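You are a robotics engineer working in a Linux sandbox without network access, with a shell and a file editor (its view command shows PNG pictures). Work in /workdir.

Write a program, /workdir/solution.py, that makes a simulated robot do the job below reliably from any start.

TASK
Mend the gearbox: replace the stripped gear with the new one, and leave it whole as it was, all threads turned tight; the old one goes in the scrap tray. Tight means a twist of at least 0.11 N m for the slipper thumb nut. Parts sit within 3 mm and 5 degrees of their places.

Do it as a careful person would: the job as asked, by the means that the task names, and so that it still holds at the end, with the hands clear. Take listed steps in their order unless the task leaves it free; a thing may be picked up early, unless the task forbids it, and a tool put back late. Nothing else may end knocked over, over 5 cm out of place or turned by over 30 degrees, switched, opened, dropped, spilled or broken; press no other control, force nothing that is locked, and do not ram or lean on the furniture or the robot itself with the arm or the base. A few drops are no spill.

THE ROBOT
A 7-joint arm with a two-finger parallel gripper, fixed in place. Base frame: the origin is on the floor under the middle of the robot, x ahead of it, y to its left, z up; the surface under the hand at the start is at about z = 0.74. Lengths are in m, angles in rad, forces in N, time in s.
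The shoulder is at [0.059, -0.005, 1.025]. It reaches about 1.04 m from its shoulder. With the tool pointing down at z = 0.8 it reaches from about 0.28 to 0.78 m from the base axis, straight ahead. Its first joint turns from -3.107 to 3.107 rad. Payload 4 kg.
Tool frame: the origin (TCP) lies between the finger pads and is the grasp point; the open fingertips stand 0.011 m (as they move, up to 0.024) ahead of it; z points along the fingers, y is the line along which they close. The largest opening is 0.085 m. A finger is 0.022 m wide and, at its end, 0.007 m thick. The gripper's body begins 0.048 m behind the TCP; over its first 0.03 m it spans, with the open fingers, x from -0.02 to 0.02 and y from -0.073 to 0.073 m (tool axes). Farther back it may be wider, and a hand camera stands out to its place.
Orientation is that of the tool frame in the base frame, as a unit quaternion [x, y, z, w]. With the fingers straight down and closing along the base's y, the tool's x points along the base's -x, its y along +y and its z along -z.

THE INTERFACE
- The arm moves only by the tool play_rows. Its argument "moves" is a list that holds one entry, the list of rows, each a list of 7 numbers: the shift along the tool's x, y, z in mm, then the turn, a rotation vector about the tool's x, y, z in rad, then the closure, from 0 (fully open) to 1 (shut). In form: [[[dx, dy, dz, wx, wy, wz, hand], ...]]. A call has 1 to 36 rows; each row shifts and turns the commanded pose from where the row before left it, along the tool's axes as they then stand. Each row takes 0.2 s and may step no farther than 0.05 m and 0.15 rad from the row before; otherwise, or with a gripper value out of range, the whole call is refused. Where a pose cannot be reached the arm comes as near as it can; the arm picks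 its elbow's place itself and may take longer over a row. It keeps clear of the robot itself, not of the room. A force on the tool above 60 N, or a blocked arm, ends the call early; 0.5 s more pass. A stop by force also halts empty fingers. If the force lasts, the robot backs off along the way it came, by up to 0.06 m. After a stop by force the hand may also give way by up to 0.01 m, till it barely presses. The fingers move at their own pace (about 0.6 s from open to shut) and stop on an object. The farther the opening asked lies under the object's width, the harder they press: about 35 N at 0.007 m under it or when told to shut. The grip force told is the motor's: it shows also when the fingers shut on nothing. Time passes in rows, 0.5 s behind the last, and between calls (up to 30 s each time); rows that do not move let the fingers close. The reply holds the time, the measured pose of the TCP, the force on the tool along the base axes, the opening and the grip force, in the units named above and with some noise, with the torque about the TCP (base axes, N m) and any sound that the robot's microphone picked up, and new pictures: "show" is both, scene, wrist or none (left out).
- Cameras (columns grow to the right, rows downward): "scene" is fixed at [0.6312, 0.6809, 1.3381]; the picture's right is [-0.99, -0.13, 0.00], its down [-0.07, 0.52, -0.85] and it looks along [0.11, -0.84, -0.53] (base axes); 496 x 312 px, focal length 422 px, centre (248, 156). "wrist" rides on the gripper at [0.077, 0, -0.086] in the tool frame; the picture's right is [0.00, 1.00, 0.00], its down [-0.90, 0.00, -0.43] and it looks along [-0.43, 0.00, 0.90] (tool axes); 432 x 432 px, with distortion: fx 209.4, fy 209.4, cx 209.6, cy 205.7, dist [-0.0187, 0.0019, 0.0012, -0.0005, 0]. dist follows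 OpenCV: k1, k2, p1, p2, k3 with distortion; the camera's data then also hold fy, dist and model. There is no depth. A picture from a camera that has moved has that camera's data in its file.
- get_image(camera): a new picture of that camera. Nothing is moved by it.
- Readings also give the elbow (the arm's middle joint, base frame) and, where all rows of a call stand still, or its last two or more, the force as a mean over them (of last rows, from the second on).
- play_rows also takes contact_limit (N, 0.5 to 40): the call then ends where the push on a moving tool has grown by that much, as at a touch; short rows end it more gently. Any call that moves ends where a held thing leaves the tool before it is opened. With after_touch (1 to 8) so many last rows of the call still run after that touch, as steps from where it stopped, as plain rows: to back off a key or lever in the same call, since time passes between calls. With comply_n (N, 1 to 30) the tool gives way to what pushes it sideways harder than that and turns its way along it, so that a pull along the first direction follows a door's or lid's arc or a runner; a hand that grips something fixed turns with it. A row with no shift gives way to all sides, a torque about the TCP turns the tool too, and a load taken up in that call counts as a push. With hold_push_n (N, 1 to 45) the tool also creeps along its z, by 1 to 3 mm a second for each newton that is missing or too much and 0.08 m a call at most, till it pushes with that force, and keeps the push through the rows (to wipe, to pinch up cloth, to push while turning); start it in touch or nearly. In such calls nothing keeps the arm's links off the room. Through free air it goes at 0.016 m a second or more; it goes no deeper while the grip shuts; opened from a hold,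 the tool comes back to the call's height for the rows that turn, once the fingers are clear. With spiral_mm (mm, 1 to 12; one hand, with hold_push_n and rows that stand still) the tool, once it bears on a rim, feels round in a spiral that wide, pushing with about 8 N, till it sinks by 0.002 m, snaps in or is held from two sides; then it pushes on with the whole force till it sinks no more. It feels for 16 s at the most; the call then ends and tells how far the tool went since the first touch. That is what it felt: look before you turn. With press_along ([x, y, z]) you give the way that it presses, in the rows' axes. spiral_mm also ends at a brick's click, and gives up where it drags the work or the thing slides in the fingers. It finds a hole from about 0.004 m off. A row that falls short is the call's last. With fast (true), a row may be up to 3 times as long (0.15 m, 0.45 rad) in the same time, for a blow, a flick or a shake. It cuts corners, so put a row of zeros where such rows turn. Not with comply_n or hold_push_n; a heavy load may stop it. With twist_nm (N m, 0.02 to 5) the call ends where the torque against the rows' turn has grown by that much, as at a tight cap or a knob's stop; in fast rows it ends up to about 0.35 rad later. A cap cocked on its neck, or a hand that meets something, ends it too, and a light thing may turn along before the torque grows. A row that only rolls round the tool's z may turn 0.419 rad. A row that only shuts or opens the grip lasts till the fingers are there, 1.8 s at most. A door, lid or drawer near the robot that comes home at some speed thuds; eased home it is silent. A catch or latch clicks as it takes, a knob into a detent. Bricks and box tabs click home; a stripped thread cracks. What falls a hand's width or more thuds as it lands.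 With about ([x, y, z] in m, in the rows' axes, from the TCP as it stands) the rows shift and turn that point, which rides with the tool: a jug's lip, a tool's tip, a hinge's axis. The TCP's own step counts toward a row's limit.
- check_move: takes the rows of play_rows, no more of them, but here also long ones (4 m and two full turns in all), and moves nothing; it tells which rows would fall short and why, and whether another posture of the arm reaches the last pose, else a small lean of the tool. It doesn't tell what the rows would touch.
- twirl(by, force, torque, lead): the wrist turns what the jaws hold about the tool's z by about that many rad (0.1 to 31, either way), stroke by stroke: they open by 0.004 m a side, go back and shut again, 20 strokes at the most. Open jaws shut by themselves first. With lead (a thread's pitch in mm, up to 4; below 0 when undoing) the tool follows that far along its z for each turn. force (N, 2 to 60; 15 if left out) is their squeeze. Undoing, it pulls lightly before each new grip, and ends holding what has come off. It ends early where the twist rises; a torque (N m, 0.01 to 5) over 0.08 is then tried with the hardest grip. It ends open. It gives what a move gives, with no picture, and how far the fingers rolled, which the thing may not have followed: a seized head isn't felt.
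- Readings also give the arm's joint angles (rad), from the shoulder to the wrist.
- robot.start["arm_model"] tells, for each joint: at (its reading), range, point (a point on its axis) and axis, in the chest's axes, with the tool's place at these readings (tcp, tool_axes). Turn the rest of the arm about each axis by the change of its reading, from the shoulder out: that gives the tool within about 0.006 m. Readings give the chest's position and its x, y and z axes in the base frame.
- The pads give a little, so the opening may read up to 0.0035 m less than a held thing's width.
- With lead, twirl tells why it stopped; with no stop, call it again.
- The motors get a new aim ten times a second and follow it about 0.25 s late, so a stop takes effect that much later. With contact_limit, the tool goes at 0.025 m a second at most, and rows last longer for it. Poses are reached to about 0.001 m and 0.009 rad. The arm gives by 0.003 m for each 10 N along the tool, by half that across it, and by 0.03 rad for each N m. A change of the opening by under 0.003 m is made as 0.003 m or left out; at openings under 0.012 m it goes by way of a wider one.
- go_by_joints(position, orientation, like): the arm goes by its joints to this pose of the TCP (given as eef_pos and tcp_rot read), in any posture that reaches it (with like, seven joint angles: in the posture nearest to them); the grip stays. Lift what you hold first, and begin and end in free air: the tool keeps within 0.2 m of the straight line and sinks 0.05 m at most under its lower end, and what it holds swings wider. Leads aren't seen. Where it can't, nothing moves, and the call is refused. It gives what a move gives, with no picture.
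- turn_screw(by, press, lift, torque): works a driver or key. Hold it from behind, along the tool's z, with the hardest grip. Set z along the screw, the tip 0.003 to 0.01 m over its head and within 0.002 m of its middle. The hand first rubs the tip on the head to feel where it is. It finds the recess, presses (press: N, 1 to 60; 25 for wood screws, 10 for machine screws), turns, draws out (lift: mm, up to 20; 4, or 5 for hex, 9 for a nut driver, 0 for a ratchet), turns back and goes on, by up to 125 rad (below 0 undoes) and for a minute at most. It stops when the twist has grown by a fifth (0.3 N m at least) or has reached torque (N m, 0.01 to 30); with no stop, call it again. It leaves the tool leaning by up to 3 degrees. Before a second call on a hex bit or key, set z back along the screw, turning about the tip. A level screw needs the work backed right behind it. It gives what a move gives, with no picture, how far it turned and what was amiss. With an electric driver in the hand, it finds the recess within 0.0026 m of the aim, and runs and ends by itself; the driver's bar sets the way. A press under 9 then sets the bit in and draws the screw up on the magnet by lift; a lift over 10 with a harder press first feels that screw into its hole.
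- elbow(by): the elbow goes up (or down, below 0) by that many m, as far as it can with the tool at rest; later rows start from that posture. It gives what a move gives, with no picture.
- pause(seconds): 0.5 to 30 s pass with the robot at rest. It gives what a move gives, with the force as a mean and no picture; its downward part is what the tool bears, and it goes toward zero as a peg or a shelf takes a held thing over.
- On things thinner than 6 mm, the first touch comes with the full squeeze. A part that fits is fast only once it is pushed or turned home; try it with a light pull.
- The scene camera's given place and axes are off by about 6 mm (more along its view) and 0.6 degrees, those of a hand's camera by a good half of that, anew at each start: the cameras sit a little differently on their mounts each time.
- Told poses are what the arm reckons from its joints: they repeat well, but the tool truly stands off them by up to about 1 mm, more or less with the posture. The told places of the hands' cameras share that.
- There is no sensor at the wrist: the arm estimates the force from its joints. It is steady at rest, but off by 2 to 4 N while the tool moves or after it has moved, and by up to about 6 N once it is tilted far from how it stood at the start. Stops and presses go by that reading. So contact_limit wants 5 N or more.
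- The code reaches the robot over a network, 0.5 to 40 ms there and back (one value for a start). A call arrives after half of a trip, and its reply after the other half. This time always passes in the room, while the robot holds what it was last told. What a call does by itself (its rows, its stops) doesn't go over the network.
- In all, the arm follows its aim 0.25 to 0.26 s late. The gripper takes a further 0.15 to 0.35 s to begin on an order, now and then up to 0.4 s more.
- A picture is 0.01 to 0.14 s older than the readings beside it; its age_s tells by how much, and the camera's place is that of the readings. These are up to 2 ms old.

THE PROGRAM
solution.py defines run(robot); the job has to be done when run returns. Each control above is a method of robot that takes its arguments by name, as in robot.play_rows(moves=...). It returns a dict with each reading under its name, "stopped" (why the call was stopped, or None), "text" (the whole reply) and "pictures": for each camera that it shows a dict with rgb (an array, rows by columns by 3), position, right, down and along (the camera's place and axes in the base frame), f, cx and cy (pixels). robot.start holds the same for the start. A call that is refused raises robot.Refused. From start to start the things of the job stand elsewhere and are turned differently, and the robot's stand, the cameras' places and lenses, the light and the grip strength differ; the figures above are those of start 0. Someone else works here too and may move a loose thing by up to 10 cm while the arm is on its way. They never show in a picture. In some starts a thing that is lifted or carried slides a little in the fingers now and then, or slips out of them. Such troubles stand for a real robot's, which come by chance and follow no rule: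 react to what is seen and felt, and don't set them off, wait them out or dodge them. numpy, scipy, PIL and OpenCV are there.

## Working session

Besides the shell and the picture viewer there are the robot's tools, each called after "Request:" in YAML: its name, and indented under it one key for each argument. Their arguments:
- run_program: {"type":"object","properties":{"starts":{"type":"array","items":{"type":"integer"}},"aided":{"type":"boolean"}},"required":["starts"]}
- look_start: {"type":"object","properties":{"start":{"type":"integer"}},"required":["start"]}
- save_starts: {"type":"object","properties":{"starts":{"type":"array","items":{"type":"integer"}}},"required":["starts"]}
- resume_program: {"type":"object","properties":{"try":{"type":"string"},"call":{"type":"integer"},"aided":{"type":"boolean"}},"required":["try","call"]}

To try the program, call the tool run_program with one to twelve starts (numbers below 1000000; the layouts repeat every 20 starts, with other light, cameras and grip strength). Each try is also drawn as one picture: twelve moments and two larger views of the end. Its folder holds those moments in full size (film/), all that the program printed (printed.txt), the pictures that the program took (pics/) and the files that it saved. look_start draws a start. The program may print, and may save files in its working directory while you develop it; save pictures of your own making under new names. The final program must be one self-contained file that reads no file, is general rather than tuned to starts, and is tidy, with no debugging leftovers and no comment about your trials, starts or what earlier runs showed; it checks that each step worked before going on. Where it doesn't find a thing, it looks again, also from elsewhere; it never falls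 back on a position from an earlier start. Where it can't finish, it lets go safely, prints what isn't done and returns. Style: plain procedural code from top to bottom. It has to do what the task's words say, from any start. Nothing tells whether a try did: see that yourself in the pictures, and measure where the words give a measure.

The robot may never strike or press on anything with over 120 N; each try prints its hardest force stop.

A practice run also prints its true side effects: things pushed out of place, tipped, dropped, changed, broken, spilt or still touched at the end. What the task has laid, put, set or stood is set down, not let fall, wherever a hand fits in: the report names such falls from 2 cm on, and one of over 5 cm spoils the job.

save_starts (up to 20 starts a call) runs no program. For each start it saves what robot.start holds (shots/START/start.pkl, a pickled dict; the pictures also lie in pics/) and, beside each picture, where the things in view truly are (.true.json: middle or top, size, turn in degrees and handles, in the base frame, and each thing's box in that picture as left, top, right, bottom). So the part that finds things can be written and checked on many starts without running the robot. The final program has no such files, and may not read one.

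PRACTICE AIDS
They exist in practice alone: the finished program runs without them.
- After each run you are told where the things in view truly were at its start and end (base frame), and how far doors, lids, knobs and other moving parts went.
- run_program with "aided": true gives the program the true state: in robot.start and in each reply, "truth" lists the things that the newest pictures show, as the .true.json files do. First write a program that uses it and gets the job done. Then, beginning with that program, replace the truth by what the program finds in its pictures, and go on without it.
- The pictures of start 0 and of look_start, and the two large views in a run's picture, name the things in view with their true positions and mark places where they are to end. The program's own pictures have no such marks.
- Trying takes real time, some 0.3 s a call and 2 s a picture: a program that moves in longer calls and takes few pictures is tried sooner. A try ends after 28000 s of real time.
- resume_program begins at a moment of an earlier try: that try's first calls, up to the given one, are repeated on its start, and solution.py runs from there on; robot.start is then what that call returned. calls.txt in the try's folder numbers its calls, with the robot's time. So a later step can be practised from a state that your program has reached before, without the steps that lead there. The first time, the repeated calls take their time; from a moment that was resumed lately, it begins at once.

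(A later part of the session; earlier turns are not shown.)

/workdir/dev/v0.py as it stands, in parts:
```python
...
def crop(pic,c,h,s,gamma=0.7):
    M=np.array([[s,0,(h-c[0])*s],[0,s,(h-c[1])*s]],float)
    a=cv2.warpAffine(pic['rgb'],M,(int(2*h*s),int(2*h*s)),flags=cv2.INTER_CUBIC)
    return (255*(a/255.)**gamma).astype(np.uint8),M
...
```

```bash
cd /workdir; sed -n 420,900p dev/main.py; cat dev/wrap.py; cat dev/mkexp.py; cat dev/off.py; cat dev/mont.py
```

```text
            if rough is not None:
                move(robot, rough - (0.05, 0), SURVEY)
                move(robot, rough, CARRY + 0.04)
                shaft = nut_top(look(robot), rough, 0.04)
                if shaft is not None:
                    return shaft
                move(robot, rough - (0.05, 0), SURVEY)
    raise Setback("the gearbox wasn't found")


def calibrate(robot, rough):
    """Measures the shaft and the wrist camera's true mount by viewing the nut from all round."""
    views = [(np.pi / 2, True), (np.pi / 2, False), (0.4, False), (np.pi, False),
             (1.5 * np.pi, False), (1.5 * np.pi, True), (np.pi / 2, True), (np.pi / 2, False)]
    world["shaft"] = rough
    pics = []
    for yaw, plumb in views:
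        if plumb:
            move(robot, camera_over(rough, yaw), CARRY, yaw)
        else:
            move(robot, rough, HOVER, yaw)
        pics.append(look(robot))
    for span in (0.02, 0.002):
        tops = [(pic, nut_top(pic, world["shaft"], span)) for pic in pics]
        seen = [(pic, project(pic, at_height(xy, NUT_TOP))) for pic, xy in tops if xy is not None]

        def errors(guess):
            top = at_height(guess[6:], NUT_TOP)
            misses = [(project(pic, top, guess[:6]) - pixel) / 0.2 for pic, pixel in seen]
            return np.r_[np.ravel(misses), guess[:6] / (0.003, 0.003, 0.006, 0.005, 0.005, 0.005)]

        fit = least_squares(errors, np.r_[world["mount"], world["shaft"]], x_scale=0.001,
                            loss="soft_l1")
        world.update(mount=fit.x[:6], shaft=fit.x[6:])
    if len(seen) < 6 or np.median(np.abs(fit.fun)) > 2.5:
        raise Setback("the views of the nut don't agree")
    world["heading"] = np.angle(sum(np.exp(1j * pinion_heading(pic, world["shaft"]))
                                    for pic, (_, plumb) in zip(pics, views) if plumb))


def survey(robot):
    """Finds the gearbox, then feels the top of its cover for the table's true height."""
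    shaft = find_gearbox(robot)
    for _ in range(3):
        calibrate(robot, shaft)
        shaft = world["shaft"]
        move(robot, shaft, HOVER)
        set_opening(robot, 0)
        error = touch_down(robot, shaft, COVER_TOP + FINGERTIP)
        move(robot, shaft, HOVER + error)
        set_opening(robot, FULL_OPENING)
        world["table"] += error
        if abs(error) < 0.003:
            world["mount"][:3] += error * np.array([0, 0.43, -0.9])
            # The fingers straddle the gearbox sideways, clear of the pinion.
            world["yaw"] = (world["heading"] - 1.0) % np.pi + 1.0
            return
    raise Setback("the gearbox's height stays uncertain")


def on_gearbox(robot, name):
    """Looks whether the part sits on the gearbox."""
    part, shaft = PARTS[name], world["shaft"]
    travel(robot, shaft, HOVER, world["yaw"])
    set_opening(robot, max(part["gape"], 0.05))
    pic = look(robot)
    if name == "nut":
        return nut_top(pic, shaft, 0.005) is not None
    if name == "cover":
        motor = shaft + PINION["distance"] * unit(world["heading"])
        return share(pic, "purple", motor, 0.011, PINION["top"]) < 0.3
    return share(pic, name, shaft, 0.82 * part["radius"], part["seat"] + part["face"]) > 0.4


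def sightings(pic, name):
    """Places where the picture seems to show the thing."""
    if name == "cover":
        return greyed_places(pic)
    if name == "tray":
        return patches(pic, name, TRAY["sides"], TRAY["rim"])
    return patches(pic, name, [2 * PARTS[name]["radius"]] * 2, PARTS[name]["face"])


def view_from(robot, place, xy, height, yaw):
    """A picture of xy with the TCP at that place, from higher up where the gearbox is near."""
    crowded = min(np.linalg.norm(p - world["shaft"]) for p in (place, xy)) < CLEARANCE
    travel(robot, place, CARRY if crowded else height, yaw)
    pic = look(robot)
    for other in world["places"]:
        for seen in sightings(pic, other)[:1]:
            world["places"][other] = seen
    return pic


def inspect_cover(robot, xy):
    """Measures the cover from beyond its nose, where its walls show as sharp lines."""
    heading = world["heading"]
    for _ in range(5):
        yaw = np.clip((heading + np.pi) % (2 * np.pi), *YAW_RANGE)
        pic = view_from(robot, xy, xy, 0.11, yaw)
        seen = sightings(pic, "cover")
        if not seen:
            return None
        if np.linalg.norm(seen[0] - xy) > 0.03:
            xy = seen[0]
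            continue
        pose = cover_pose(pic, seen[0])
        settled = np.linalg.norm(pose[:2] - xy) < 0.005 and np.cos(pose[2] - heading) > 0.99
        xy, heading = pose[:2], pose[2]
        if settled:
            return dict(xy=xy, foot=0.0, heading=heading)
    return None


def inspect(robot, name, xy):
    """Measures a thing from straight above; None if it isn't near xy."""
    if name == "cover":
        return inspect_cover(robot, xy)
    for _ in range(3):
        height = CARRY if name == "tray" else 0.085
        pic = view_from(robot, camera_over(xy, world["yaw"]), xy, height, world["yaw"])
        near = [p for p in sightings(pic, name) if np.linalg.norm(p - xy) < 0.12]
        if not near:
            return None
        last, xy = xy, near[0]
        if np.linalg.norm(xy - last) < 0.008:
            break
    if name == "tray":
        return dict(xy=xy)
    # The apparent size tells whether the new gear is still up on its peg.
    part, fits = PARTS[name], []
    for foot in (0.0, PEG_HEIGHT) if name == "new gear" else (0.0,):
        circle = (name, part["radius"], foot + part["face"])
        centre, fit = search_circles(pic, xy, 0.005, [circle])
        fits.append(dict(xy=fit_circle(pic, centre, *circle)[0], foot=foot, fit=fit,
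                         heading=world["heading"]))
    return max(fits, key=lambda found: found["fit"])


def candidates(robot, name):
    """Yields places worth a close look: where the thing last was, then what wider views show."""
    if name in world["places"]:
        yield world["places"][name]
    shaft = world["shaft"]
    for shift in ((0, 0), (-0.16, 0), (-0.1, 0.16), (-0.1, -0.16), (-0.28, 0.12), (-0.28, -0.12)):
        view = shaft + shift
        travel(robot, view * max(1, 0.36 / np.linalg.norm(view)), CARRY + 0.04, world["yaw"])
        pics = [look(robot)] if name == "cover" else [look(robot), look(robot, "scene")]
        for xy in [xy for pic in pics for xy in sightings(pic, name)[:2]]:
            if 0.3 < np.linalg.norm(xy) < 0.9:
                yield xy


def locate(robot, name):
    for xy in candidates(robot, name):
        found = inspect(robot, name, xy)
        if found:
            world["places"][name] = found["xy"]
            return found
    raise Setback(f"the {name} wasn't found")


def free_spot(robot, name):
    """Bare mat between the robot and the gearbox, with room for the part and the fingers."""
    shaft, radius = world["shaft"], PARTS[name]["radius"]
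    distance = np.linalg.norm(GRID, axis=-1)
    allowed = (distance > 0.36) & (distance < np.linalg.norm(shaft) - 0.09)
    allowed &= np.linalg.norm(GRID - shaft, axis=-1) > CLEARANCE + 0.01
    for other, xy in world["places"].items():
        if other != name and other in PARTS:
            allowed &= np.linalg.norm(GRID - xy, axis=-1) > radius + PARTS[other]["radius"] + 0.045
    for view in (shaft, 0.7 * shaft, 0.7 * shaft + (0, 0.15), 0.7 * shaft - (0, 0.15)):
        travel(robot, view, carrying_height())
        pic = look(robot)
        bare = coloured(plan(pic, pic["tones"], 0), "mat").astype(np.uint8)
        bare = cv2.morphologyEx(bare, cv2.MORPH_CLOSE, disc(0.003))
        room = cv2.distanceTransform(bare, cv2.DIST_L2, 5) * CELL
        spots = GRID[allowed & (room > radius + 0.03)]
        if len(spots):
            return spots[np.argmin(np.linalg.norm(spots - shaft, axis=1))]
    raise Setback("there is no free spot on the mat")


def roomiest_yaw(name, xy, height, wanted):
    """The yaw nearest the wanted one at which the hand keeps clear of the other things."""
    shaft, toward = world["shaft"], unit(world["heading"])
    things = [(shaft, 0.015, COVER_TOP), (shaft, 0.03, 0.085),
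              (shaft + 0.028 * toward, 0.016, 0.085), (shaft - 0.028 * toward, 0.025, 0.07)]
    for other, place in world["places"].items():
        if other == "tray":
            things.append((place, 0.06, TRAY["rim"]))
        elif other != name:
            things.append((place, PARTS[other]["radius"], max(PARTS[other]["face"], 0.012)))
    # The hand as upright cylinders: tool x, tool y, radius, and lower end relative to the TCP.
    finger = PARTS[name]["gape"] / 2 + 0.004
    hand = [(x, side * y, radius, low) for side in (1, -1) for x, y, radius, low in (
        (0, finger, 0.012, -FINGERTIP), (0, 0.04, 0.02, 0.015), (0, 0.05, 0.03, 0.048),
        (0.04, 0, 0.03, 0.07), (CAMERA_AHEAD, 0.025, 0.025, 0.07))]

    def merit(yaw):
        blocked = sum(abs(np.sin(yaw - other)) < 0.6 for other in world["blocked"])
        gaps = [np.linalg.norm(xy - x * unit(yaw) + y * unit(yaw + np.pi / 2) - place) - r - radius
                for x, y, r, low in hand for place, radius, top in things
                if top + 0.005 > height + low]
        return min(gaps + [0.008]) - 0.001 * abs(yaw - wanted) - 0.01 * blocked

    return max(np.clip(wanted + np.r_[0, ROUND, -ROUND], *YAW_RANGE), key=merit)


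# ---------------------------------------------------------------- handling the parts

def reach_down(robot, name, xy, height):
    """Lowers the open fingers round a part; gives how far they stopped short."""
    set_opening(robot, PARTS[name]["gape"])
    for _ in range(3):
        before = tcp_height()
        arrived = move(robot, xy, height, step=0.004, contact_limit=8)
        if arrived or tcp_height() < height + 0.001 or before - tcp_height() < 0.002:
            break
    return tcp_height() - height


def grip(robot, name, xy, foot, heading):
    """Shuts on a part, and notes how it sits along and about the tool's axes."""
    set_opening(robot, PARTS[name]["shut"])
    arm.update(held=name, ahead=(xy - tcp_place()) @ unit(arm["yaw"]), reach=tcp_height() - foot,
               turn=heading - arm["yaw"])
    check_hold()


def twirl(robot, sense, **options):
    """Turns the nut some two turns; gives the angle turned and the reply's text."""
    reply = note(robot.twirl(by=13 * sense, lead=1000 * NUT_PITCH * sense, force=30, **options))
    arm.update(position=None, held=None,
               closure=float(np.clip(1 - reply["opening"] / FULL_OPENING, 0, 1)))
    if reply["opening"] < PARTS["nut"]["width"] - 0.004:
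        raise Setback("it isn't between the fingers")
    return abs(reply["fingers rolled"]), reply["text"]


def reach_for_nut(robot, raised):
    """Centres the open fingers on the nut, which stands that much above its seat."""
    nut = PARTS["nut"]
    travel(robot, world["shaft"], HOVER, world["yaw"])
    if reach_down(robot, "nut", world["shaft"], nut["seat"] + nut["reach"] + raised) > 0.003:
        raise Setback("the fingers can't get round it")


def undo_nut(robot):
    turned = 0
    for _ in range(6):
        reach_for_nut(robot, min(turned * NUT_PITCH / (2 * np.pi), NUT_TRAVEL))
        angle, text = twirl(robot, -1)
        turned += angle
        if "come off" in text:
            arm.update(held="nut", closure=1.0, ahead=0.0, reach=PARTS["nut"]["reach"], turn=0.0)
            return check_hold()
    raise Setback("it doesn't come off its thread")


def tighten_nut(robot):
    """Runs the nut down until a fresh grip meets the full torque almost at once."""
    turned = 0
    for _ in range(8):
        angle, text = twirl(robot, 1, torque=NUT_TORQUE)
        turned += angle
        raised = NUT_TRAVEL - turned * NUT_PITCH / (2 * np.pi)
        if "rose to the torque" in text and angle < 1.5 and raised < 0.0015:
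            return
        reach_for_nut(robot, max(raised, 0))
    raise Setback("it doesn't come tight")


def take_off(robot, name):
    part, shaft = PARTS[name], world["shaft"]
    if name == "nut":
        undo_nut(robot)
    elif reach_down(robot, name, shaft, part["seat"] + part["reach"]) > 0.003:
        raise Setback("the fingers can't get round it")
    else:
        grip(robot, name, shaft, part["seat"], world["heading"])
    move(robot, shaft, carrying_height(), step=0.008)


def pick_up(robot, name):
    part, found = PARTS[name], locate(robot, name)
    xy = found["xy"]
    height = max(found["foot"] + part["reach"], FINGERTIP)
    wanted = (world["yaw"] + found["heading"] - world["heading"]) % (2 * np.pi)
    travel(robot, xy, height + 0.04 if np.linalg.norm(xy - world["shaft"]) > CLEARANCE else HOVER,
           roomiest_yaw(name, xy, height, wanted))
    if reach_down(robot, name, xy, height) > 0.007:
        world["blocked"].append(arm["yaw"])
        raise Setback("the fingers can't get round it")
    grip(robot, name, xy, found["foot"], found["heading"])


def set_down(robot, name, xy, floor, opening):
    height = floor + arm["reach"]
    travel(robot, xy, height + 0.02, roomiest_yaw(name, xy, height, world["yaw"]))
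    if touch_down(robot, xy, height) > 0.01:
        world["blocked"].append(arm["yaw"])
        raise Setback("something is in the way")
    release(robot, opening)
    world["places"][name] = xy
    move(robot, xy, height + 0.04, step=0.01)


def park(robot, name):
    set_down(robot, name, free_spot(robot, name), 0, PARTS[name]["gape"])


def scrap(robot, name):
    set_down(robot, name, locate(robot, "tray")["xy"], TRAY["floor"], PARTS[name]["width"] + 0.007)
    tray = locate(robot, "tray")["xy"]
    pic = look(robot)
    gear = coloured(plan(pic, pic["tones"], TRAY["floor"] + PARTS[name]["face"]), name)
    inside = np.linalg.norm(GRID - tray, axis=-1) < TRAY["sides"][0] / 2
    if gear[inside].sum() * CELL ** 2 < 0.5 * np.pi * PARTS[name]["radius"] ** 2:
        raise Setback("it isn't in the tray")


def put_on(robot, name):
    part = PARTS[name]
    yaw = world["yaw"]
    if name == "cover":
        yaw = (world["heading"] - arm["turn"]) % (2 * np.pi)
    aim = world["shaft"] - arm["ahead"] * unit(yaw)
    travel(robot, aim, NUT_TOP + arm["reach"] + 0.006, yaw)
    home = part["seat"] + arm["reach"] + {"nut": NUT_TRAVEL, "cover": 0.0015}.get(name, 0)
    touch_down(robot, aim + 0.5 * (aim - tcp_place()), home)
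    if name == "nut":
        bear_down(robot, TOUCH_FORCE, 2)
    if tcp_height() > home + 0.0015:
        bear_down(robot, 8, 1, spiral_mm=4)
    if not -0.006 < tcp_height() - home < 0.0015:
        raise Setback("it doesn't go down to its seat")
    if name == "nut":
        tighten_nut(robot)
    elif name == "cover" and "snap" not in bear_down(robot, COVER_PUSH, 3):
        raise Setback("it doesn't snap on")
    release(robot, part["gape"])
    world["places"].pop(name, None)
    if not on_gearbox(robot, name):
        raise Setback("it isn't on the gearbox")


def handle(robot, name, step):
    """Takes the part from wherever it is and does the step with it, again after a setback."""
    world["blocked"] = []
    for _ in range(TRIES):
        try:
            if arm["held"]:
                park(robot, name)
            if on_gearbox(robot, name):
                take_off(robot, name)
            else:
                pick_up(robot, name)
            step(robot, name)
            return
        except Setback as setback:
            print(f"{name}: {setback}")
    raise Setback(f"no success with the {name} in {TRIES} tries")


def withdraw(robot):
    """Sets down what is still held and takes the hand away."""
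    try:
        if arm["held"]:
            park(robot, arm["held"])
        travel(robot, 0.45 * tcp_place() / np.linalg.norm(tcp_place()), CARRY + 0.04)
    except (Setback, robot.Refused) as setback:
        print(f"The hand isn't clear: {setback}")


def run(robot):
    joints = np.array(robot.start["arm_model"]["point"])
    shoulder, elbow, wrist = joints[1], joints[3], joints[5]
    arm.update(reply=robot.start, closure=0.0, held=None, position=None, yaw=np.pi / 2,
               shoulder=np.array([*joints[0, :2], shoulder[2]]) + robot.start["chest position"],
               length=np.linalg.norm(elbow - shoulder) + np.linalg.norm(wrist - elbow),
               hand=np.linalg.norm(robot.start["arm_model"]["tcp"] - wrist))
    world.update(table=0.74, mount=np.zeros(6), mat={}, places={})
    steps = [(name, park) for name in ("cover", "nut", "spring", "plate")]
    steps += [("old gear", scrap)]
    steps += [(name, put_on) for name in ("new gear", "plate", "spring", "nut", "cover")]
    try:
        survey(robot)
        while steps:
            handle(robot, *steps[0])
            steps.pop(0)
        print("The gearbox is mended.")
    except (Setback, robot.Refused) as setback:
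        print(f"Stopped: {setback}. Not done: "
              + ", ".join(f"{step.__name__.replace('_', ' ')} the {name}" for name, step in steps))
    withdraw(robot)


# ======== development wrapper ========
import copy as _copy, sys as _sys, pickle as _pk, inspect as _ins, traceback as _tb
np.set_printoptions(suppress=True, precision=2, linewidth=200)
_KEYS=('time_s','eef_pos','tcp_rot','contact_force','ft_torque','opening','grasp_force','joint angles','elbow','chest','joints allow','mean force')
_DROP={}
_D={'drops':0,'n':0,'calls':0,'truth':{}}
_NAMES={'gear cover':'cover','slipper thumb nut':'nut','slipper spring':'spring','slipper plate':'plate','stripped gear':'old gear','new gear':'new gear','scrap tray':'tray'}
def _stack():
    return [f.function for f in _ins.stack(0)[2:] if f.function in globals() and f.function not in ('run','_run','play','note','look','handle')][::-1]
def _log(*a): print(*a,file=_D['f'])
class _Spy:
    def __init__(s,r): s.r=r; s.start=r.start; s.Refused=r.Refused
    def __getattr__(s,k):
        def call(**kw):
            st=_stack(); drop=False
            if k=='play_rows' and len(kw)==1 and arm['held'] in _DROP and st[-1]=='move' and _D['drops']<_DROP.get('max',4) and not any('tip' in x for x in st):
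                rows=kw['moves'][0]; w=[np.hypot(x[0],x[1])>1 for x in rows]
                if _D['rng'].random()<_DROP[arm['held']]*(sum(w)+_DROP.get('vertical',.15)*len(rows)):
                    j=int(_D['rng'].integers(max(len(rows)-3,1))); rows=[list(x) for x in rows[:j+4]]
                    for x in rows[j:]: x[6]=1-(arm['reply']['opening']+.012)/.085
                    kw=dict(moves=[rows+[[0]*6+[rows[-1][6]]]*3]); drop=True; _D['drops']+=1
            r=getattr(s.r,k)(**kw); _D['calls']+=1
            if drop:
                r['stopped']='the held thing left the tool'; t=s.r.get_image(camera='scene')['truth']; _D['calls']+=1
                t=[(np.round((np.array(x['centre'])-np.r_[world['shaft'],.74])*1e3).tolist(),x['tilt']) for x in t if 'centre' in x and _NAMES.get(x['name'])==arm['held']]
                print('DROP',_D['calls'],arm['held'],st[0],np.round((np.array(r['eef_pos'])-np.r_[world['shaft'],.74])*1e3),t); _log('   DROP',t)
            if k=='get_image':
                cam=kw['camera']; tag='-'.join(st[-2:])+'_'+str(_D.get('part','')).replace(' ','')
                _pk.dump({'pic':r['pictures'][cam],'camera':cam,'truth':r.get('truth'),'reply':{k:v for k,v in arm['reply'].items() if k!='pictures'},'world':_copy.deepcopy(world),'held':arm['held']},open('%03d_%s.pkl'%(_D['n'],tag),'wb'))
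                ch=[]
                for t in r.get('truth') or []:
                    if 'centre' in t and t['name'] in _NAMES:
                        v=(t['centre'],t['yaw'],t['tilt']); n=_NAMES[t['name']]
                        if _D['truth'].get(n)!=v: ch.append('%s %s %s %s'%(n,*v))
                        _D['truth'][n]=v
                _log('#%d pic %03d %s %s'%(_D['calls'],_D['n'],cam,tag),ch or ''); _D['n']+=1
            else:
                extra=[l[:110] for l in r['text'].split('\n') if not l.startswith(_KEYS)]
                extra=['touch' if 'as much as was asked' in l else l for l in extra]
                o={a:b for a,b in kw.items() if a not in('moves','position','orientation','like')}
                if extra or o or k!='play_rows' or st[-1]=='set_opening':
                    _log('#%d'%_D['calls'],k,'>'.join(st),o or '','t',r['time_s'],'p',r['eef_pos'],'F',r['contact_force'],'Tz',r['ft_torque'][2],'o',r['opening'],'g',r['grasp_force'],extra or '')
            return r
        return call
def _trace(name):
    f=globals()[name]
    def g(*a,**k):
        if name=='handle': _D['part']=a[1]; _log('==',a[1],a[2].__name__)
        try: out=f(*a,**k)
        except Setback as e:
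            if not hasattr(e,'seen'): e.seen=1; _log('   !! #%d'%_D['calls'],name,e,arm['reply']['eef_pos'],arm['reply']['opening'],arm['reply']['grasp_force'],arm['reply']['stopped'],[l for l in arm['reply']['text'].split('\n') if 'heard' in l])
            raise
        if name=='survey': _log('   survey',{k:np.round(np.array(world[k])*1000,2) for k in('table','mount','shaft')},np.degrees(world['heading']))
        elif name=='grip': _log('   ahead %.2f turn %.1f'%(arm['ahead']*1e3,np.degrees(arm['turn'])))
        elif name=='inspect': _log('   inspect',a[1],out and {k:np.round(np.array(v)*(57.3 if k=='heading' else 1000),2) for k,v in out.items()})
        elif out is not None: _log('   ',name,np.round(np.array(out)*1000,1) if not isinstance(out,(bool,np.bool_)) else out)
        return out
    g.__name__=name; globals()[name]=g
for _n in ('handle','survey','grip','inspect','touch_down','on_gearbox','free_spot','roomiest_yaw','check_hold','put_on','pick_up','take_off','scrap','park'): _trace(_n)
_run=run
def run(robot):
    _D['rng']=np.random.default_rng(int(robot.start['pictures']['scene']['rgb'].sum())+_DROP.get('seed',0))
    _D['f']=open('log.txt','w',buffering=1)
    try: _run(_Spy(robot))
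    except Exception: _log(_tb.format_exc()); print(_tb.format_exc()[-700:])
"""usage: mkexp.py TRY PICNUM expfile : builds solution.py that resumes with the world of that picture"""
import sys,glob,pickle,numpy as np
np.set_printoptions(precision=8)
d,n,exp=sys.argv[1:4]
D=pickle.load(open(glob.glob('/workdir/runs/%s/%03d_*.pkl'%(d,int(n)))[0],'rb'))
w=repr(D['world']).replace('array(','np.array(').replace('dtype=float32','dtype=np.float32')
s=open('/workdir/dev/main.py').read()+open('/workdir/dev/wrap.py').read()
s+='''
def truth(robot,name):
    r=robot.get_image(camera='wrist')
    return [(t['centre'],t['yaw'],t['tilt']) for t in r['truth'] if 'centre' in t and _NAMES.get(t['name'])==name]
def _run(robot):
    world.update(%s)
    R=Rotation.from_quat(robot.start['tcp_rot']).as_matrix()
    arm.update(reply=robot.start,closure=float(np.clip(1-robot.start['opening']/FULL_OPENING,0,1)),held=None,position=None,yaw=np.arctan2(-R[1,0],-R[0,0])%%(2*np.pi),shoulder=np.array([.06,0,1.025]),length=.735,hand=.3095)
    exp(robot)
'''%w
open('/workdir/solution.py','w').write(s+open(exp).read())
from v0 import *
import main as M
np.set_printoptions(suppress=True,precision=2,linewidth=200)
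C=pickle.load(open('/workdir/dev/calib.pkl','rb'))
class Fake:
    def __init__(s,pic): s.pic=pic
    def get_image(s,camera): return {'pictures':{camera:s.pic}}
def L(D,cam='wrist'): return M.look(Fake(D['pic']),cam)
def setup(d,cal=True):
    M.world.clear(); M.world.update(table=0.74,mat={},mount=np.zeros(6))
    p=L(load(d,'over',0))
    if cal: M.world['mount']=C[d,0][:6].copy()
    return p
def P(f):
    D=pickle.load(open(f,'rb')); M.world.clear(); M.world.update(D['world']); return D,L(D,D['camera'])
def pf(d,n): return glob.glob('/workdir/runs/%s/%03d_*.pkl'%(d,n))[0]
NM={'cover':'gear cover','nut':'slipper thumb nut','spring':'slipper spring','plate':'slipper plate','old gear':'stripped gear','new gear':'new gear','tray':'scrap tray'}
import sys,pickle,numpy as np,cv2
from PIL import Image
def load(f):
    if f.endswith('.pkl'): return pickle.load(open(f,'rb'))['pic']['rgb']
    return np.array(Image.open(f).convert('RGB'))
def mont(files,out,cols=3,crop=None,scale=2,rot=False,gamma=1.0,label=True):
    ims=[]
    for f in files:
        a=load(f)
        if crop: a=a[crop[1]:crop[3],crop[0]:crop[2]]
        if rot: a=a[::-1,::-1]
        a=cv2.resize(np.ascontiguousarray(a),None,fx=scale,fy=scale,interpolation=cv2.INTER_CUBIC)
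        if gamma!=1: a=(255*(a/255.)**gamma).astype(np.uint8)
        if label: cv2.putText(a,'/'.join(f.split('/')[-3:])[-34:],(4,14),0,0.45,(255,255,0),1)
        ims.append(a)
    h=max(a.shape[0] for a in ims);w=max(a.shape[1] for a in ims)
    ims=[np.pad(a,((0,h-a.shape[0]),(0,w-a.shape[1]),(0,0))) for a in ims]
    while len(ims)%cols: ims.append(np.zeros_like(ims[0]))
    Image.fromarray(np.vstack([np.hstack(ims[i:i+cols]) for i in range(0,len(ims),cols)])).save(out)
```

```bash
cd /workdir; cp dev/main.py solution.py; cp dev/main.py dev/main_v1.py; ls runs/018_start52 | head -80; cat runs/018_start52/printed.txt; grep -n -B3 -A12 '!!' runs/018_start52/log.txt | cut -c1-220 | head -80
```

```text
000_survey-find_gearbox_.pkl
001_survey-find_gearbox_.pkl
002_survey-calibrate_.pkl
003_survey-calibrate_.pkl
004_survey-calibrate_.pkl
005_survey-calibrate_.pkl
006_survey-calibrate_.pkl
007_survey-calibrate_.pkl
008_survey-calibrate_.pkl
009_survey-calibrate_.pkl
010_on_gearbox_.pkl
011_park-free_spot_.pkl
calls.txt
film
film.png
log.txt
pics
printed.txt
solution.py
Stopped: it isn't in the fingers. Not done: park the cover, park the nut, park the spring, park the plate, scrap the old gear, put on the new gear, put on the plate, put on the spring, put on the nut, put on the cover
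26-    free_spot [563.   45.5]
27-    roomiest_yaw 1562.3
28-#38 play_rows park>set_down>travel>move  t 56.5 p [0.5633, 0.0452, 0.8576] F [-0.5, 0.7, 0.7] Tz 0.22 o 0.0 g 26.2 ['stopped in row 4: the held thing left the tool; the commanded pose is now the measured one']
29:   !! #38 check_hold it isn't in the fingers [0.5633, 0.0452, 0.8576] 0.0 26.2 stopped in row 4: the held thing left the tool; the commanded pose is now the measured one []
30-#40 go_by_joints withdraw>travel>regain_pose>go_by_joints  t 59.5 p [0.563, 0.0452, 0.8903] F [-1.2, 1.8, -0.2] Tz 0.11 o 0.0 g 26.1 
```

Request:
run_program:
  starts: [102,106,112,108,114,117]

```text
start 102: the program ran to its end; ended at 840 s after 292 calls; force stops 0; side effects: none; picture: runs/019_start102/film.png
truly, at the start (base frame, m): new gear middle [0.575, 0.055, 0.761], turned -90.0 degrees; slipper plate middle [0.59, -0.1, 0.823], turned -90.0 degrees; slipper thumb nut middle [0.59, -0.1, 0.847], turned -90.0 degrees; gear cover middle [0.59, -0.108, 0.828], turned -90.0 degrees; stripped gear middle [0.59, -0.1, 0.815], turned -90.0 degrees; scrap tray top [0.58, -0.285, 0.744], turned -90.0 degrees; scrap tray middle [0.58, -0.285, 0.754], turned -90.0 degrees
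truly, at the end (base frame, m): new gear middle [0.59, -0.1, 0.815], turned -90.0 degrees; slipper plate middle [0.59, -0.1, 0.823], turned -90.0 degrees; slipper spring middle [0.59, -0.1, 0.835], turned -91.0 degrees; slipper thumb nut middle [0.59, -0.1, 0.847], turned 68.0 degrees; gear cover middle [0.59, -0.108, 0.828], turned -91.0 degrees; stripped gear middle [0.58, -0.285, 0.747], turned -90.0 degrees; scrap tray middle [0.58, -0.285, 0.754], turned -90.0 degrees; leaflet middle [0.837, -0.196, 0.873], turned -97.0 degrees
The gearbox is mended.

start 106: the program ran to its end; ended at 884 s after 291 calls; force stops 0; side effects: none; picture: runs/019_start106/film.png
truly, at the start (base frame, m): new gear middle [0.575, 0.205, 0.761], turned -90.0 degrees; slipper plate middle [0.59, 0.05, 0.823], turned -90.0 degrees; slipper thumb nut middle [0.59, 0.05, 0.847], turned -90.0 degrees; gear cover middle [0.59, 0.042, 0.828], turned -90.0 degrees; stripped gear middle [0.59, 0.05, 0.815], turned -90.0 degrees; scrap tray top [0.58, -0.135, 0.744], turned -90.0 degrees; scrap tray middle [0.58, -0.135, 0.754], turned -90.0 degrees
truly, at the end (base frame, m): new gear middle [0.59, 0.05, 0.815], turned -90.0 degrees; slipper plate middle [0.59, 0.05, 0.823], turned -90.0 degrees; slipper spring middle [0.589, 0.051, 0.835], turned -90.0 degrees; slipper thumb nut middle [0.59, 0.05, 0.847], turned 98.0 degrees; gear cover middle [0.59, 0.042, 0.828], turned -89.0 degrees; stripped gear middle [0.58, -0.136, 0.747], turned -90.0 degrees; scrap tray top [0.58, -0.135, 0.744], turned -90.0 degrees; scrap tray middle [0.58, -0.135, 0.754], turned -90.0 degrees
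nut: it isn't between the fingers
The gearbox is mended.

start 112: the program ran to its end; ended at 823 s after 282 calls; force stops 0; side effects: none; picture: runs/019_start112/film.png
truly, at the start (base frame, m): new gear middle [0.675, 0.155, 0.761], turned -90.0 degrees; slipper plate middle [0.69, 0.0, 0.823], turned -90.0 degrees; slipper thumb nut middle [0.69, 0.0, 0.847], turned -90.0 degrees; gear cover middle [0.69, -0.008, 0.828], turned -90.0 degrees; stripped gear middle [0.69, 0.0, 0.815], turned -90.0 degrees; scrap tray top [0.68, -0.185, 0.744], turned -90.0 degrees
truly, at the end (base frame, m): new gear middle [0.69, 0.0, 0.815], turned -90.0 degrees; slipper plate middle [0.69, 0.0, 0.823], turned -90.0 degrees; slipper spring middle [0.69, 0.0, 0.835], turned -90.0 degrees; slipper thumb nut middle [0.69, 0.0, 0.847], turned 96.0 degrees; gear cover middle [0.69, -0.008, 0.828], turned -90.0 degrees; stripped gear middle [0.684, -0.185, 0.747], turned -90.0 degrees; scrap tray top [0.681, -0.185, 0.744], turned -90.0 degrees; scrap tray middle [0.681, -0.185, 0.754], turned -90.0 degrees
The gearbox is mended.

start 108: the program ran to its end; ended at 828 s after 274 calls; force stops 0; side effects: none; picture: runs/019_start108/film.png
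truly, at the start (base frame, m): new gear middle [0.725, 0.205, 0.761], turned -90.0 degrees; slipper plate middle [0.74, 0.05, 0.823], turned -90.0 degrees; slipper thumb nut middle [0.74, 0.05, 0.847], turned -90.0 degrees; gear cover middle [0.74, 0.042, 0.828], turned -90.0 degrees; stripped gear middle [0.74, 0.05, 0.815], turned -90.0 degrees; scrap tray top [0.635, 0.083, 0.744], turned -84.0 degrees; scrap tray middle [0.635, 0.083, 0.754], turned -84.0 degrees
truly, at the end (base frame, m): new gear middle [0.74, 0.05, 0.815], turned -90.0 degrees; slipper plate middle [0.74, 0.05, 0.823], turned -90.0 degrees; slipper thumb nut middle [0.74, 0.05, 0.847], turned 98.0 degrees; gear cover middle [0.74, 0.042, 0.828], turned -88.0 degrees; stripped gear middle [0.638, 0.082, 0.747], turned -90.0 degrees; scrap tray top [0.635, 0.083, 0.744], turned -84.0 degrees; scrap tray middle [0.635, 0.083, 0.754], turned -84.0 degrees
The gearbox is mended.

start 114: the program ran to its end; ended at 844 s after 298 calls; force stops 0; side effects: none; picture: runs/019_start114/film.png
truly, at the start (base frame, m): new gear middle [0.675, 0.205, 0.761], turned -90.0 degrees; slipper plate middle [0.69, 0.05, 0.823], turned -90.0 degrees; slipper thumb nut middle [0.69, 0.05, 0.847], turned -90.0 degrees; gear cover middle [0.69, 0.042, 0.828], turned -90.0 degrees; stripped gear middle [0.69, 0.05, 0.815], turned -90.0 degrees; scrap tray top [0.776, 0.179, 0.744], turned 100.0 degrees
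truly, at the end (base frame, m): new gear middle [0.69, 0.05, 0.815], turned -135.0 degrees; slipper plate middle [0.69, 0.05, 0.823], turned -90.0 degrees; slipper spring middle [0.69, 0.05, 0.835], turned -114.0 degrees; slipper thumb nut middle [0.69, 0.05, 0.847], turned 96.0 degrees; gear cover middle [0.69, 0.042, 0.828], turned -89.0 degrees; stripped gear middle [0.778, 0.179, 0.747], turned -90.0 degrees; scrap tray top [0.776, 0.179, 0.744], turned 100.0 degrees; scrap tray middle [0.776, 0.179, 0.754], turned 100.0 degrees
spring: it isn't in the fingers
The gearbox is mended.

start 117: the program ran to its end; ended at 836 s after 286 calls; force stops 0; side effects: none; picture: runs/019_start117/film.png
truly, at the start (base frame, m): new gear middle [0.675, 0.205, 0.761], turned -90.0 degrees; slipper plate middle [0.69, 0.05, 0.823], turned -90.0 degrees; slipper thumb nut middle [0.69, 0.05, 0.847], turned -90.0 degrees; gear cover middle [0.69, 0.042, 0.828], turned -90.0 degrees; stripped gear middle [0.69, 0.05, 0.815], turned -90.0 degrees; scrap tray top [0.68, -0.135, 0.744], turned -90.0 degrees
truly, at the end (base frame, m): new gear middle [0.69, 0.05, 0.815], turned -90.0 degrees; slipper plate middle [0.69, 0.05, 0.823], turned -29.0 degrees; slipper spring middle [0.69, 0.05, 0.835], turned -90.0 degrees; slipper thumb nut middle [0.69, 0.05, 0.847], turned 97.0 degrees; gear cover middle [0.69, 0.042, 0.828], turned -90.0 degrees; stripped gear middle [0.682, -0.136, 0.747], turned -90.0 degrees; scrap tray top [0.68, -0.135, 0.744], turned -90.0 degrees; scrap tray middle [0.68, -0.135, 0.754], turned -90.0 degrees
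The gearbox is mended.
```

View /workdir/runs/018_start52/film.png

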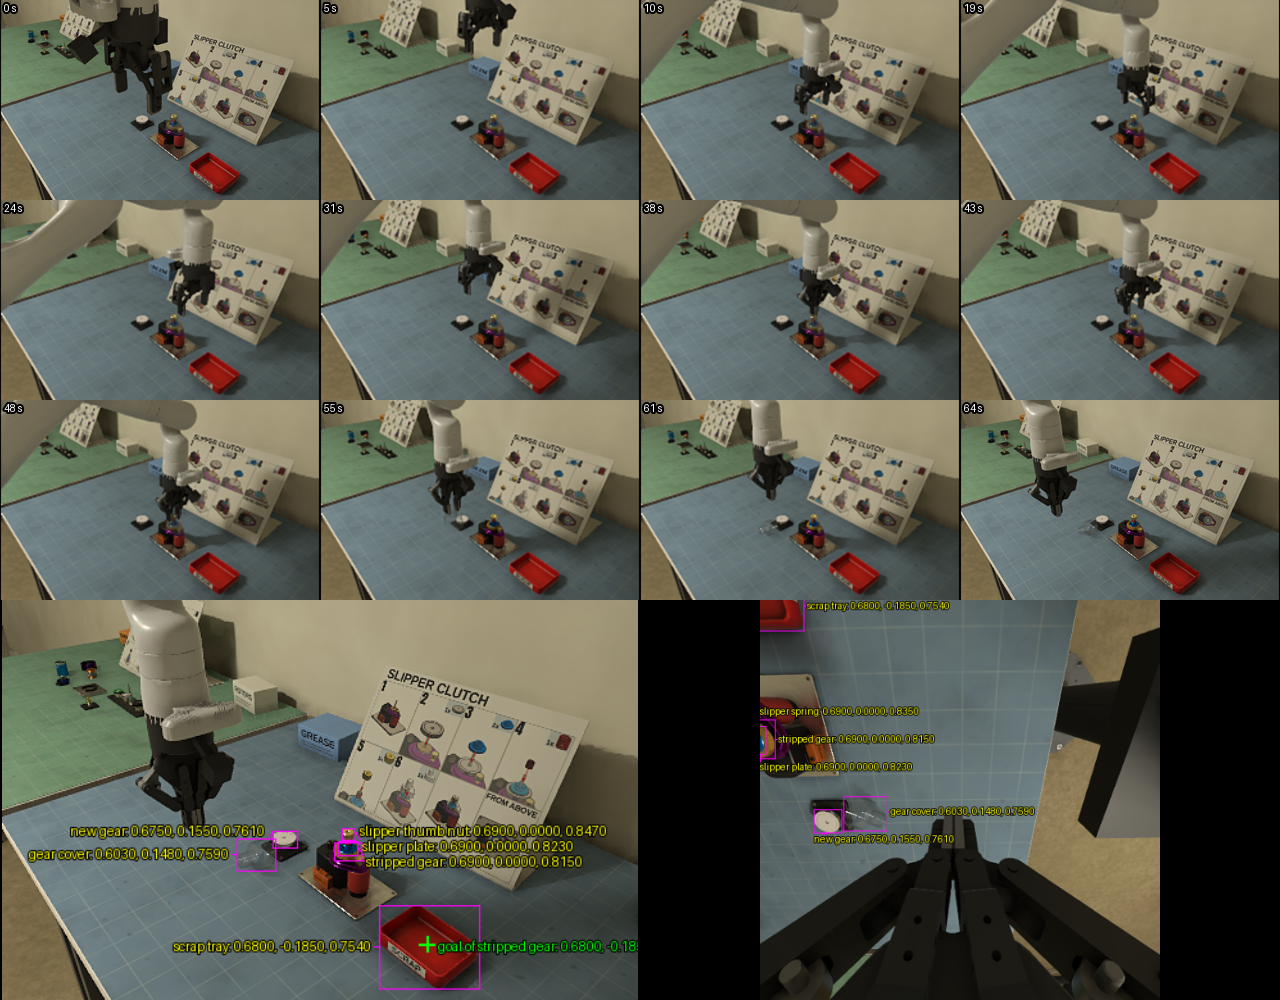

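```bash
cd /workdir; cat runs/018_start52/log.txt | cut -c1-230; cat runs/018_start52/calls.txt | tail -14 | cut -c1-200; ls runs/018_start52/film; cat dev/x4.py
```

```text
#1 go_by_joints survey>find_gearbox>go_by_joints  t 3.5 p [0.4999, -0.0, 1.0998] F [-0.8, -0.1, -0.5] Tz 0.01 o 0.0853 g 0.0 
#2 pic 000 wrist survey-find_gearbox_ ['new gear [0.675, 0.155, 0.761] -90.0 0', 'plate [0.69, 0.0, 0.823] -90.0 0', 'nut [0.69, 0.0, 0.847] -90.0 0', 'cover [0.69, -0.008, 0.828] -90.0 0', 'old gear [0.69, 0.0, 0.815] -90.0 0', '
#5 pic 001 wrist survey-find_gearbox_ 
#7 pic 002 wrist survey-calibrate_ 
#9 pic 003 wrist survey-calibrate_ ['spring [0.69, 0.0, 0.835] -90.0 0']
#11 pic 004 wrist survey-calibrate_ 
#13 pic 005 wrist survey-calibrate_ 
#15 pic 006 wrist survey-calibrate_ 
#17 pic 007 wrist survey-calibrate_ 
#19 pic 008 wrist survey-calibrate_ 
#21 pic 009 wrist survey-calibrate_ 
#23 play_rows survey>set_opening  t 35.6 p [0.6902, 0.0001, 0.8902] F [-1.8, 0.6, 0.4] Tz 0.08 o 0.0 g 28.0 
#24 play_rows survey>touch_down>move {'contact_limit': 6} t 38.0 p [0.6906, -0.0, 0.8795] F [-1.8, 1.2, 0.9] Tz 0.14 o 0.0 g 26.0 ['touch']
    touch_down -0.0
#26 play_rows survey>set_opening  t 40.6 p [0.69, 0.0001, 0.8894] F [-1.2, 0.9, -0.1] Tz -0.09 o 0.0848 g 0.1 
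   survey {'table': np.float64(740.0), 'mount': array([ 0.72,  1.15, -0.89, -0.82,  0.68, -0.99]), 'shaft': array([690.15,   0.13])} -90.48659448916581
#28 play_rows on_gearbox>set_opening  t 43.0 p [0.69, 0.0001, 0.8894] F [-1.3, 0.7, -0.6] Tz 0.02 o 0.05 g 0.0 
#29 pic 010 wrist on_gearbox_ 
    on_gearbox True
#30 play_rows take_off>reach_down>set_opening  t 44.1 p [0.69, 0.0001, 0.8894] F [-1.3, 0.8, -0.6] Tz 0.02 o 0.0447 g 0.0 
#31 play_rows take_off>reach_down>move {'contact_limit': 8} t 46.7 p [0.6902, -0.0002, 0.8609] F [-0.6, 0.8, 0.7] Tz 0.17 o 0.0447 g 0.0 
#32 play_rows take_off>grip>set_opening  t 48.3 p [0.69, -0.0002, 0.8612] F [-1.5, 1.2, 1.2] Tz 0.22 o 0.0267 g 35.8 
   ahead 0.33 turn -180.0
#33 play_rows take_off>move  t 50.8 p [0.69, -0.0004, 0.9218] F [-1.2, 0.8, -0.6] Tz 0.06 o 0.0267 g 35.6 ['heard: pop']
#35 pic 011 wrist park-free_spot_ ['cover [0.69, -0.008, 0.889] -90.0 0']
    free_spot [563.   45.5]
    roomiest_yaw 1562.3
#38 play_rows park>set_down>travel>move  t 56.5 p [0.5633, 0.0452, 0.8576] F [-0.5, 0.7, 0.7] Tz 0.22 o 0.0 g 26.2 ['stopped in row 4: the held thing left the tool; the commanded pose is now the measured one']
   !! #38 check_hold it isn't in the fingers [0.5633, 0.0452, 0.8576] 0.0 26.2 stopped in row 4: the held thing left the tool; the commanded pose is now the measured one []
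#40 go_by_joints withdraw>travel>regain_pose>go_by_joints  t 59.5 p [0.563, 0.0452, 0.8903] F [-1.2, 1.8, -0.2] Tz 0.11 o 0.0 g 26.1 
30 44.1 s play_rows
31 46.7 s play_rows
32 48.3 s play_rows
33 50.8 s play_rows
34 51.9 s play_rows
35 51.9 s get_image
36 53.1 s play_rows
37 55.4 s play_rows
38 56.5 s play_rows
39 58.0 s play_rows
40 59.5 s go_by_joints
41 61.0 s play_rows
42 62.6 s play_rows
43 63.8 s play_rows
00_0s.png
01_5s.png
02_10s.png
03_19s.png
04_24s.png
05_31s.png
06_38s.png
07_43s.png
08_48s.png
09_55s.png
10_61s.png
11_64s.png
_DROP.update({'nut':1,'plate':1,'spring':1,'max':99,'vertical':0})
def _run0(robot): pass
def handle(robot,name,step):
    world['blocked']=[]
    if name=='cover' and step.__name__=='park':
        on_gearbox(robot,name); take_off(robot,name); step(robot,name); return
    if step.__name__!='park': raise Setback('end')
    on_gearbox(robot,name); take_off(robot,name)
    try: step(robot,name)
    except Setback: pass
```

```bash
cd /workdir; python3 -c "
from PIL import Image
for f in ['09_55s','10_61s','11_64s']:
    im=Image.open('runs/018_start52/film/%s.png'%f); print(im.size)
im=Image.open('runs/018_start52/film/11_64s.png')
w,h=im.size
im.crop((int(w*.28),int(h*.52),int(w*.52),int(h*.78))).resize((900,612),Image.LANCZOS).save('m1.png')
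"; ls runs/018_start52/pics | tail; cat dev/v0.py | head -60; python3 -c "
import json,glob
f=sorted(glob.glob('/workdir/shots/*/*.true.json')+glob.glob('/workdir/shots/*/pics/*.true.json'))[0]; print(f); print(open(f).read()[:2500])"
```

```text
(640, 400)
(640, 400)
(640, 400)
021_wrist.json
021_wrist.png
024_wrist.json
024_wrist.png
026_wrist.json
026_wrist.png
036_wrist.json
036_wrist.png
043_wrist.json
043_wrist.png
import glob,pickle,numpy as np,cv2
from PIL import Image
from scipy.spatial.transform import Rotation as Rot
RUNS=sorted(glob.glob('/workdir/runs/009*')+glob.glob('/workdir/runs/010*'),key=lambda d:int(d.split('start')[1]))
def load(d,tag,i=None):
    fs=sorted(glob.glob(d+'/[0-9][0-9][0-9]_%s.pkl'%tag))
    L=[pickle.load(open(f,'rb')) for f in fs]
    return L if i is None else (L[i] if L else None)
def tr(D,name):
    T=[t for t in D['truth'] if t['name']==name and 'centre' in t]
    return T[0] if T else None
def shaft(d): return np.array(tr(load(d,'cal',0),'slipper thumb nut')['centre'][:2])
def proj0(pic,P):
    q=(np.asarray(P)-pic['position'])@np.array([pic['right'],pic['down'],pic['along']]).T
    x,y=q[...,0]/q[...,2],q[...,1]/q[...,2]
    k1,k2,p1,p2,k3=pic.get('dist',np.zeros(5)); r2=x*x+y*y; s=1+r2*(k1+r2*(k2+r2*k3))
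    return np.stack([pic['cx']+pic['f']*(x*s+2*p1*x*y+p2*(r2+2*x*x)),pic['cy']+pic.get('fy',pic['f'])*(y*s+p1*(r2+2*y*y)+2*p2*x*y)],-1)
def crop(pic,c,h,s,gamma=0.7):
    M=np.array([[s,0,(h-c[0])*s],[0,s,(h-c[1])*s]],float)
    a=cv2.warpAffine(pic['rgb'],M,(int(2*h*s),int(2*h*s)),flags=cv2.INTER_CUBIC)
    return (255*(a/255.)**gamma).astype(np.uint8),M
def sheet(ims,cols,out):
    ims=list(ims)
    while len(ims)%cols: ims.append(np.zeros_like(ims[0]))
    Image.fromarray(np.vstack([np.hstack(ims[i:i+cols]) for i in range(0,len(ims),cols)])).save(out)
/workdir/shots/0/pics/000_scene.true.json
{"time_s": 0.0, "things": [{"name": "new gear", "centre": [0.725, 0.155, 0.761], "size": [0.043, 0.043, 0.006], "yaw": -90.0, "tilt": 0, "foot_top_z": [0.758, 0.764], "box": [225, 266, 250, 287]}, {"name": "slipper plate", "centre": [0.74, 0.0, 0.823], "size": [0.032, 0.032, 0.011], "yaw": -90.0, "tilt": 0, "foot_top_z": [0.818, 0.829], "box": [234, 193, 250, 204]}, {"name": "slipper thumb nut", "centre": [0.74, 0.0, 0.847], "size": [0.02, 0.02, 0.01], "yaw": -90.0, "tilt": 0, "foot_top_z": [0.842, 0.852], "box": [237, 183, 247, 192]}, {"name": "gear cover", "centre": [0.74, -0.008, 0.828], "size": [0.069, 0.054, 0.054], "yaw": -90.0, "tilt": 0, "foot_top_z": [0.801, 0.856], "box": [229, 182, 255, 213]}, {"name": "stripped gear", "centre": [0.74, 0.0, 0.815], "size": [0.043, 0.043, 0.006], "yaw": -90.0, "tilt": 0, "foot_top_z": [0.811, 0.818], "box": [231, 193, 253, 208]}, {"name": "scrap tray", "top": [0.73, -0.185, 0.744], "size": [0.11, 0.08], "yaw": -90.0}, {"name": "scrap tray", "centre": [0.73, -0.185, 0.754], "size": [0.12, 0.09, 0.028], "yaw": -90.0, "tilt": 0, "foot_top_z": [0.74, 0.768], "box": [237, 157, 278, 194]}]}
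```

View /workdir/m1.png

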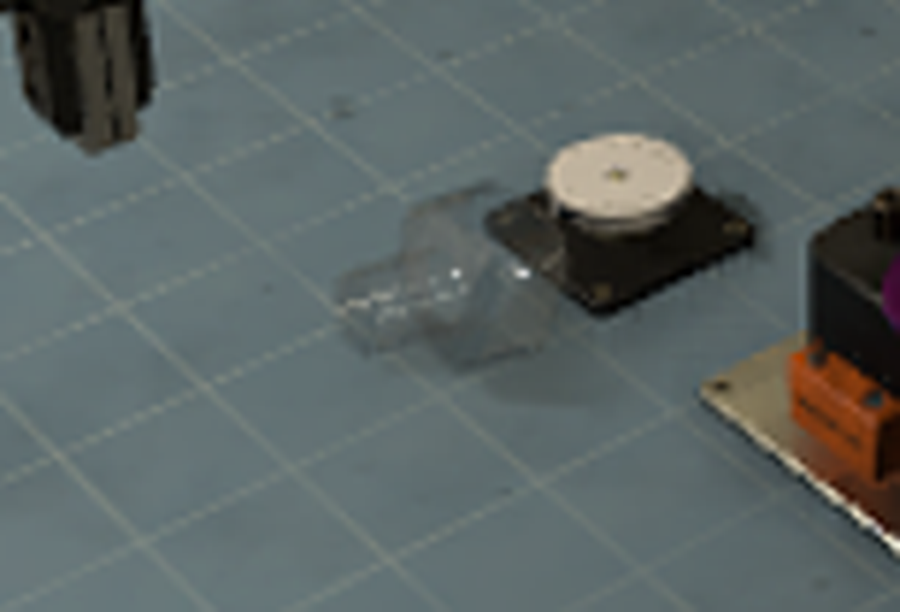

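```bash
cd /workdir; for d in runs/01[3-6]_* ; do grep -H -A14 "!! .*isn't in the fingers\|!! .*isn't between" $d/log.txt | grep -v "^--" | awk -v d=$d '/!!/{print substr($0,1,200); n=0} /pic/ && /\[.(nut|plate|spring|cover|old gear|new gear)/{ if(n<1) print "      " substr($0,index($0,"#"),220); n++}' ; done 2>/dev/null | head -70; cat dev/x3.py
```

```text
runs/013_start10/log.txt:   !! free_spot it isn't in the fingers
      #136 pic 022 wrist on_gearbox_plate ['plate [0.379, 0.073, 0.745] -90.0 0']
runs/013_start9/log.txt:   !! grip it isn't in the fingers
      #232 pic 039 wrist on_gearbox_nut ['nut [0.531, 0.094, 0.745] 141.0 0']
runs/014_start22/log.txt:   !! #99 check_hold it isn't in the fingers [0.5892, -0.1005, 0.8918] 0.0 22.9 stopped in row 7: the held thing left the tool; the commanded pose is now the measured one []
      #110 pic 018 wrist park-free_spot_plate ['plate [0.589, -0.1, 0.868] -90.0 1']
runs/014_start25/log.txt:   !! #70 check_hold it isn't in the fingers [0.5136, -0.0983, 0.7989] 0.0 32.1 stopped in row 6: the held thing left the tool; the commanded pose is now the measured one []
      #77 pic 014 wrist on_gearbox_nut ['nut [0.513, -0.099, 0.745] 135.0 0']
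runs/014_start25/log.txt:   !! #126 check_hold it isn't in the fingers [0.6392, -0.0503, 0.8852] 0.0 33.0 stopped in row 6: the held thing left the tool; the commanded pose is now the measured one []
      #131 pic 022 wrist on_gearbox_plate ['plate [0.64, -0.05, 0.823] -91.0 0']
runs/014_start25/log.txt:   !! #239 check_hold it isn't in the fingers [0.5246, -0.1595, 0.7669] 0.0064 0.2 None []
      #244 pic 042 wrist on_gearbox_spring ['spring [0.557, -0.074, 0.746] -91.0 0']
runs/014_start27/log.txt:   !! #202 check_hold it isn't in the fingers [0.5822, 0.1379, 0.7666] 0.0067 0.1 None []
      #207 pic 036 wrist on_gearbox_spring ['spring [0.61, 0.189, 0.746] -103.0 0']
runs/014_start32/log.txt:   !! #223 check_hold it isn't in the fingers [0.5634, -0.0519, 0.7654] 0.0 25.4 None []
      #228 pic 039 wrist on_gearbox_nut ['nut [0.576, -0.124, 0.745] 106.0 0']
runs/016_start29/log.txt:   !! #70 check_hold it isn't in the fingers [0.63, 0.029, 0.8246] 0.0 31.2 stopped in row 4: the held thing left the tool; the commanded pose is now the measured one ['heard:
      #77 pic 014 wrist on_gearbox_nut ['nut [0.629, 0.028, 0.745] 135.0 0']
runs/016_start37/log.txt:   !! #69 check_hold it isn't in the fingers [0.5773, 0.1221, 0.8904] 0.0 27.0 stopped in row 8: the held thing left the tool; the commanded pose is now the measured one ['hea
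      #76 pic 014 wrist on_gearbox_nut ['nut [0.599, 0.108, 0.745] 135.0 0']
runs/016_start37/log.txt:   !! #229 check_hold it isn't in the fingers [0.5923, -0.0739, 0.7662] 0.0069 0.0 None []
      #234 pic 041 wrist on_gearbox_spring ['spring [0.541, -0.057, 0.746] -80.0 0']
runs/016_start39/log.txt:   !! #203 check_hold it isn't in the fingers [0.5499, 0.0023, 0.7668] 0.0067 0.1 None []
      #208 pic 036 wrist on_gearbox_spring ['spring [0.61, -0.004, 0.746] -86.0 0']
def exp(robot):
    set_opening(robot,.05)
    print(truth(robot,'nut'))
    pick_up(robot,'nut'); print(truth(robot,'nut'))
    try: put_on(robot,'nut')
    except Setback as e: print(e)
    print(truth(robot,'nut'))
```

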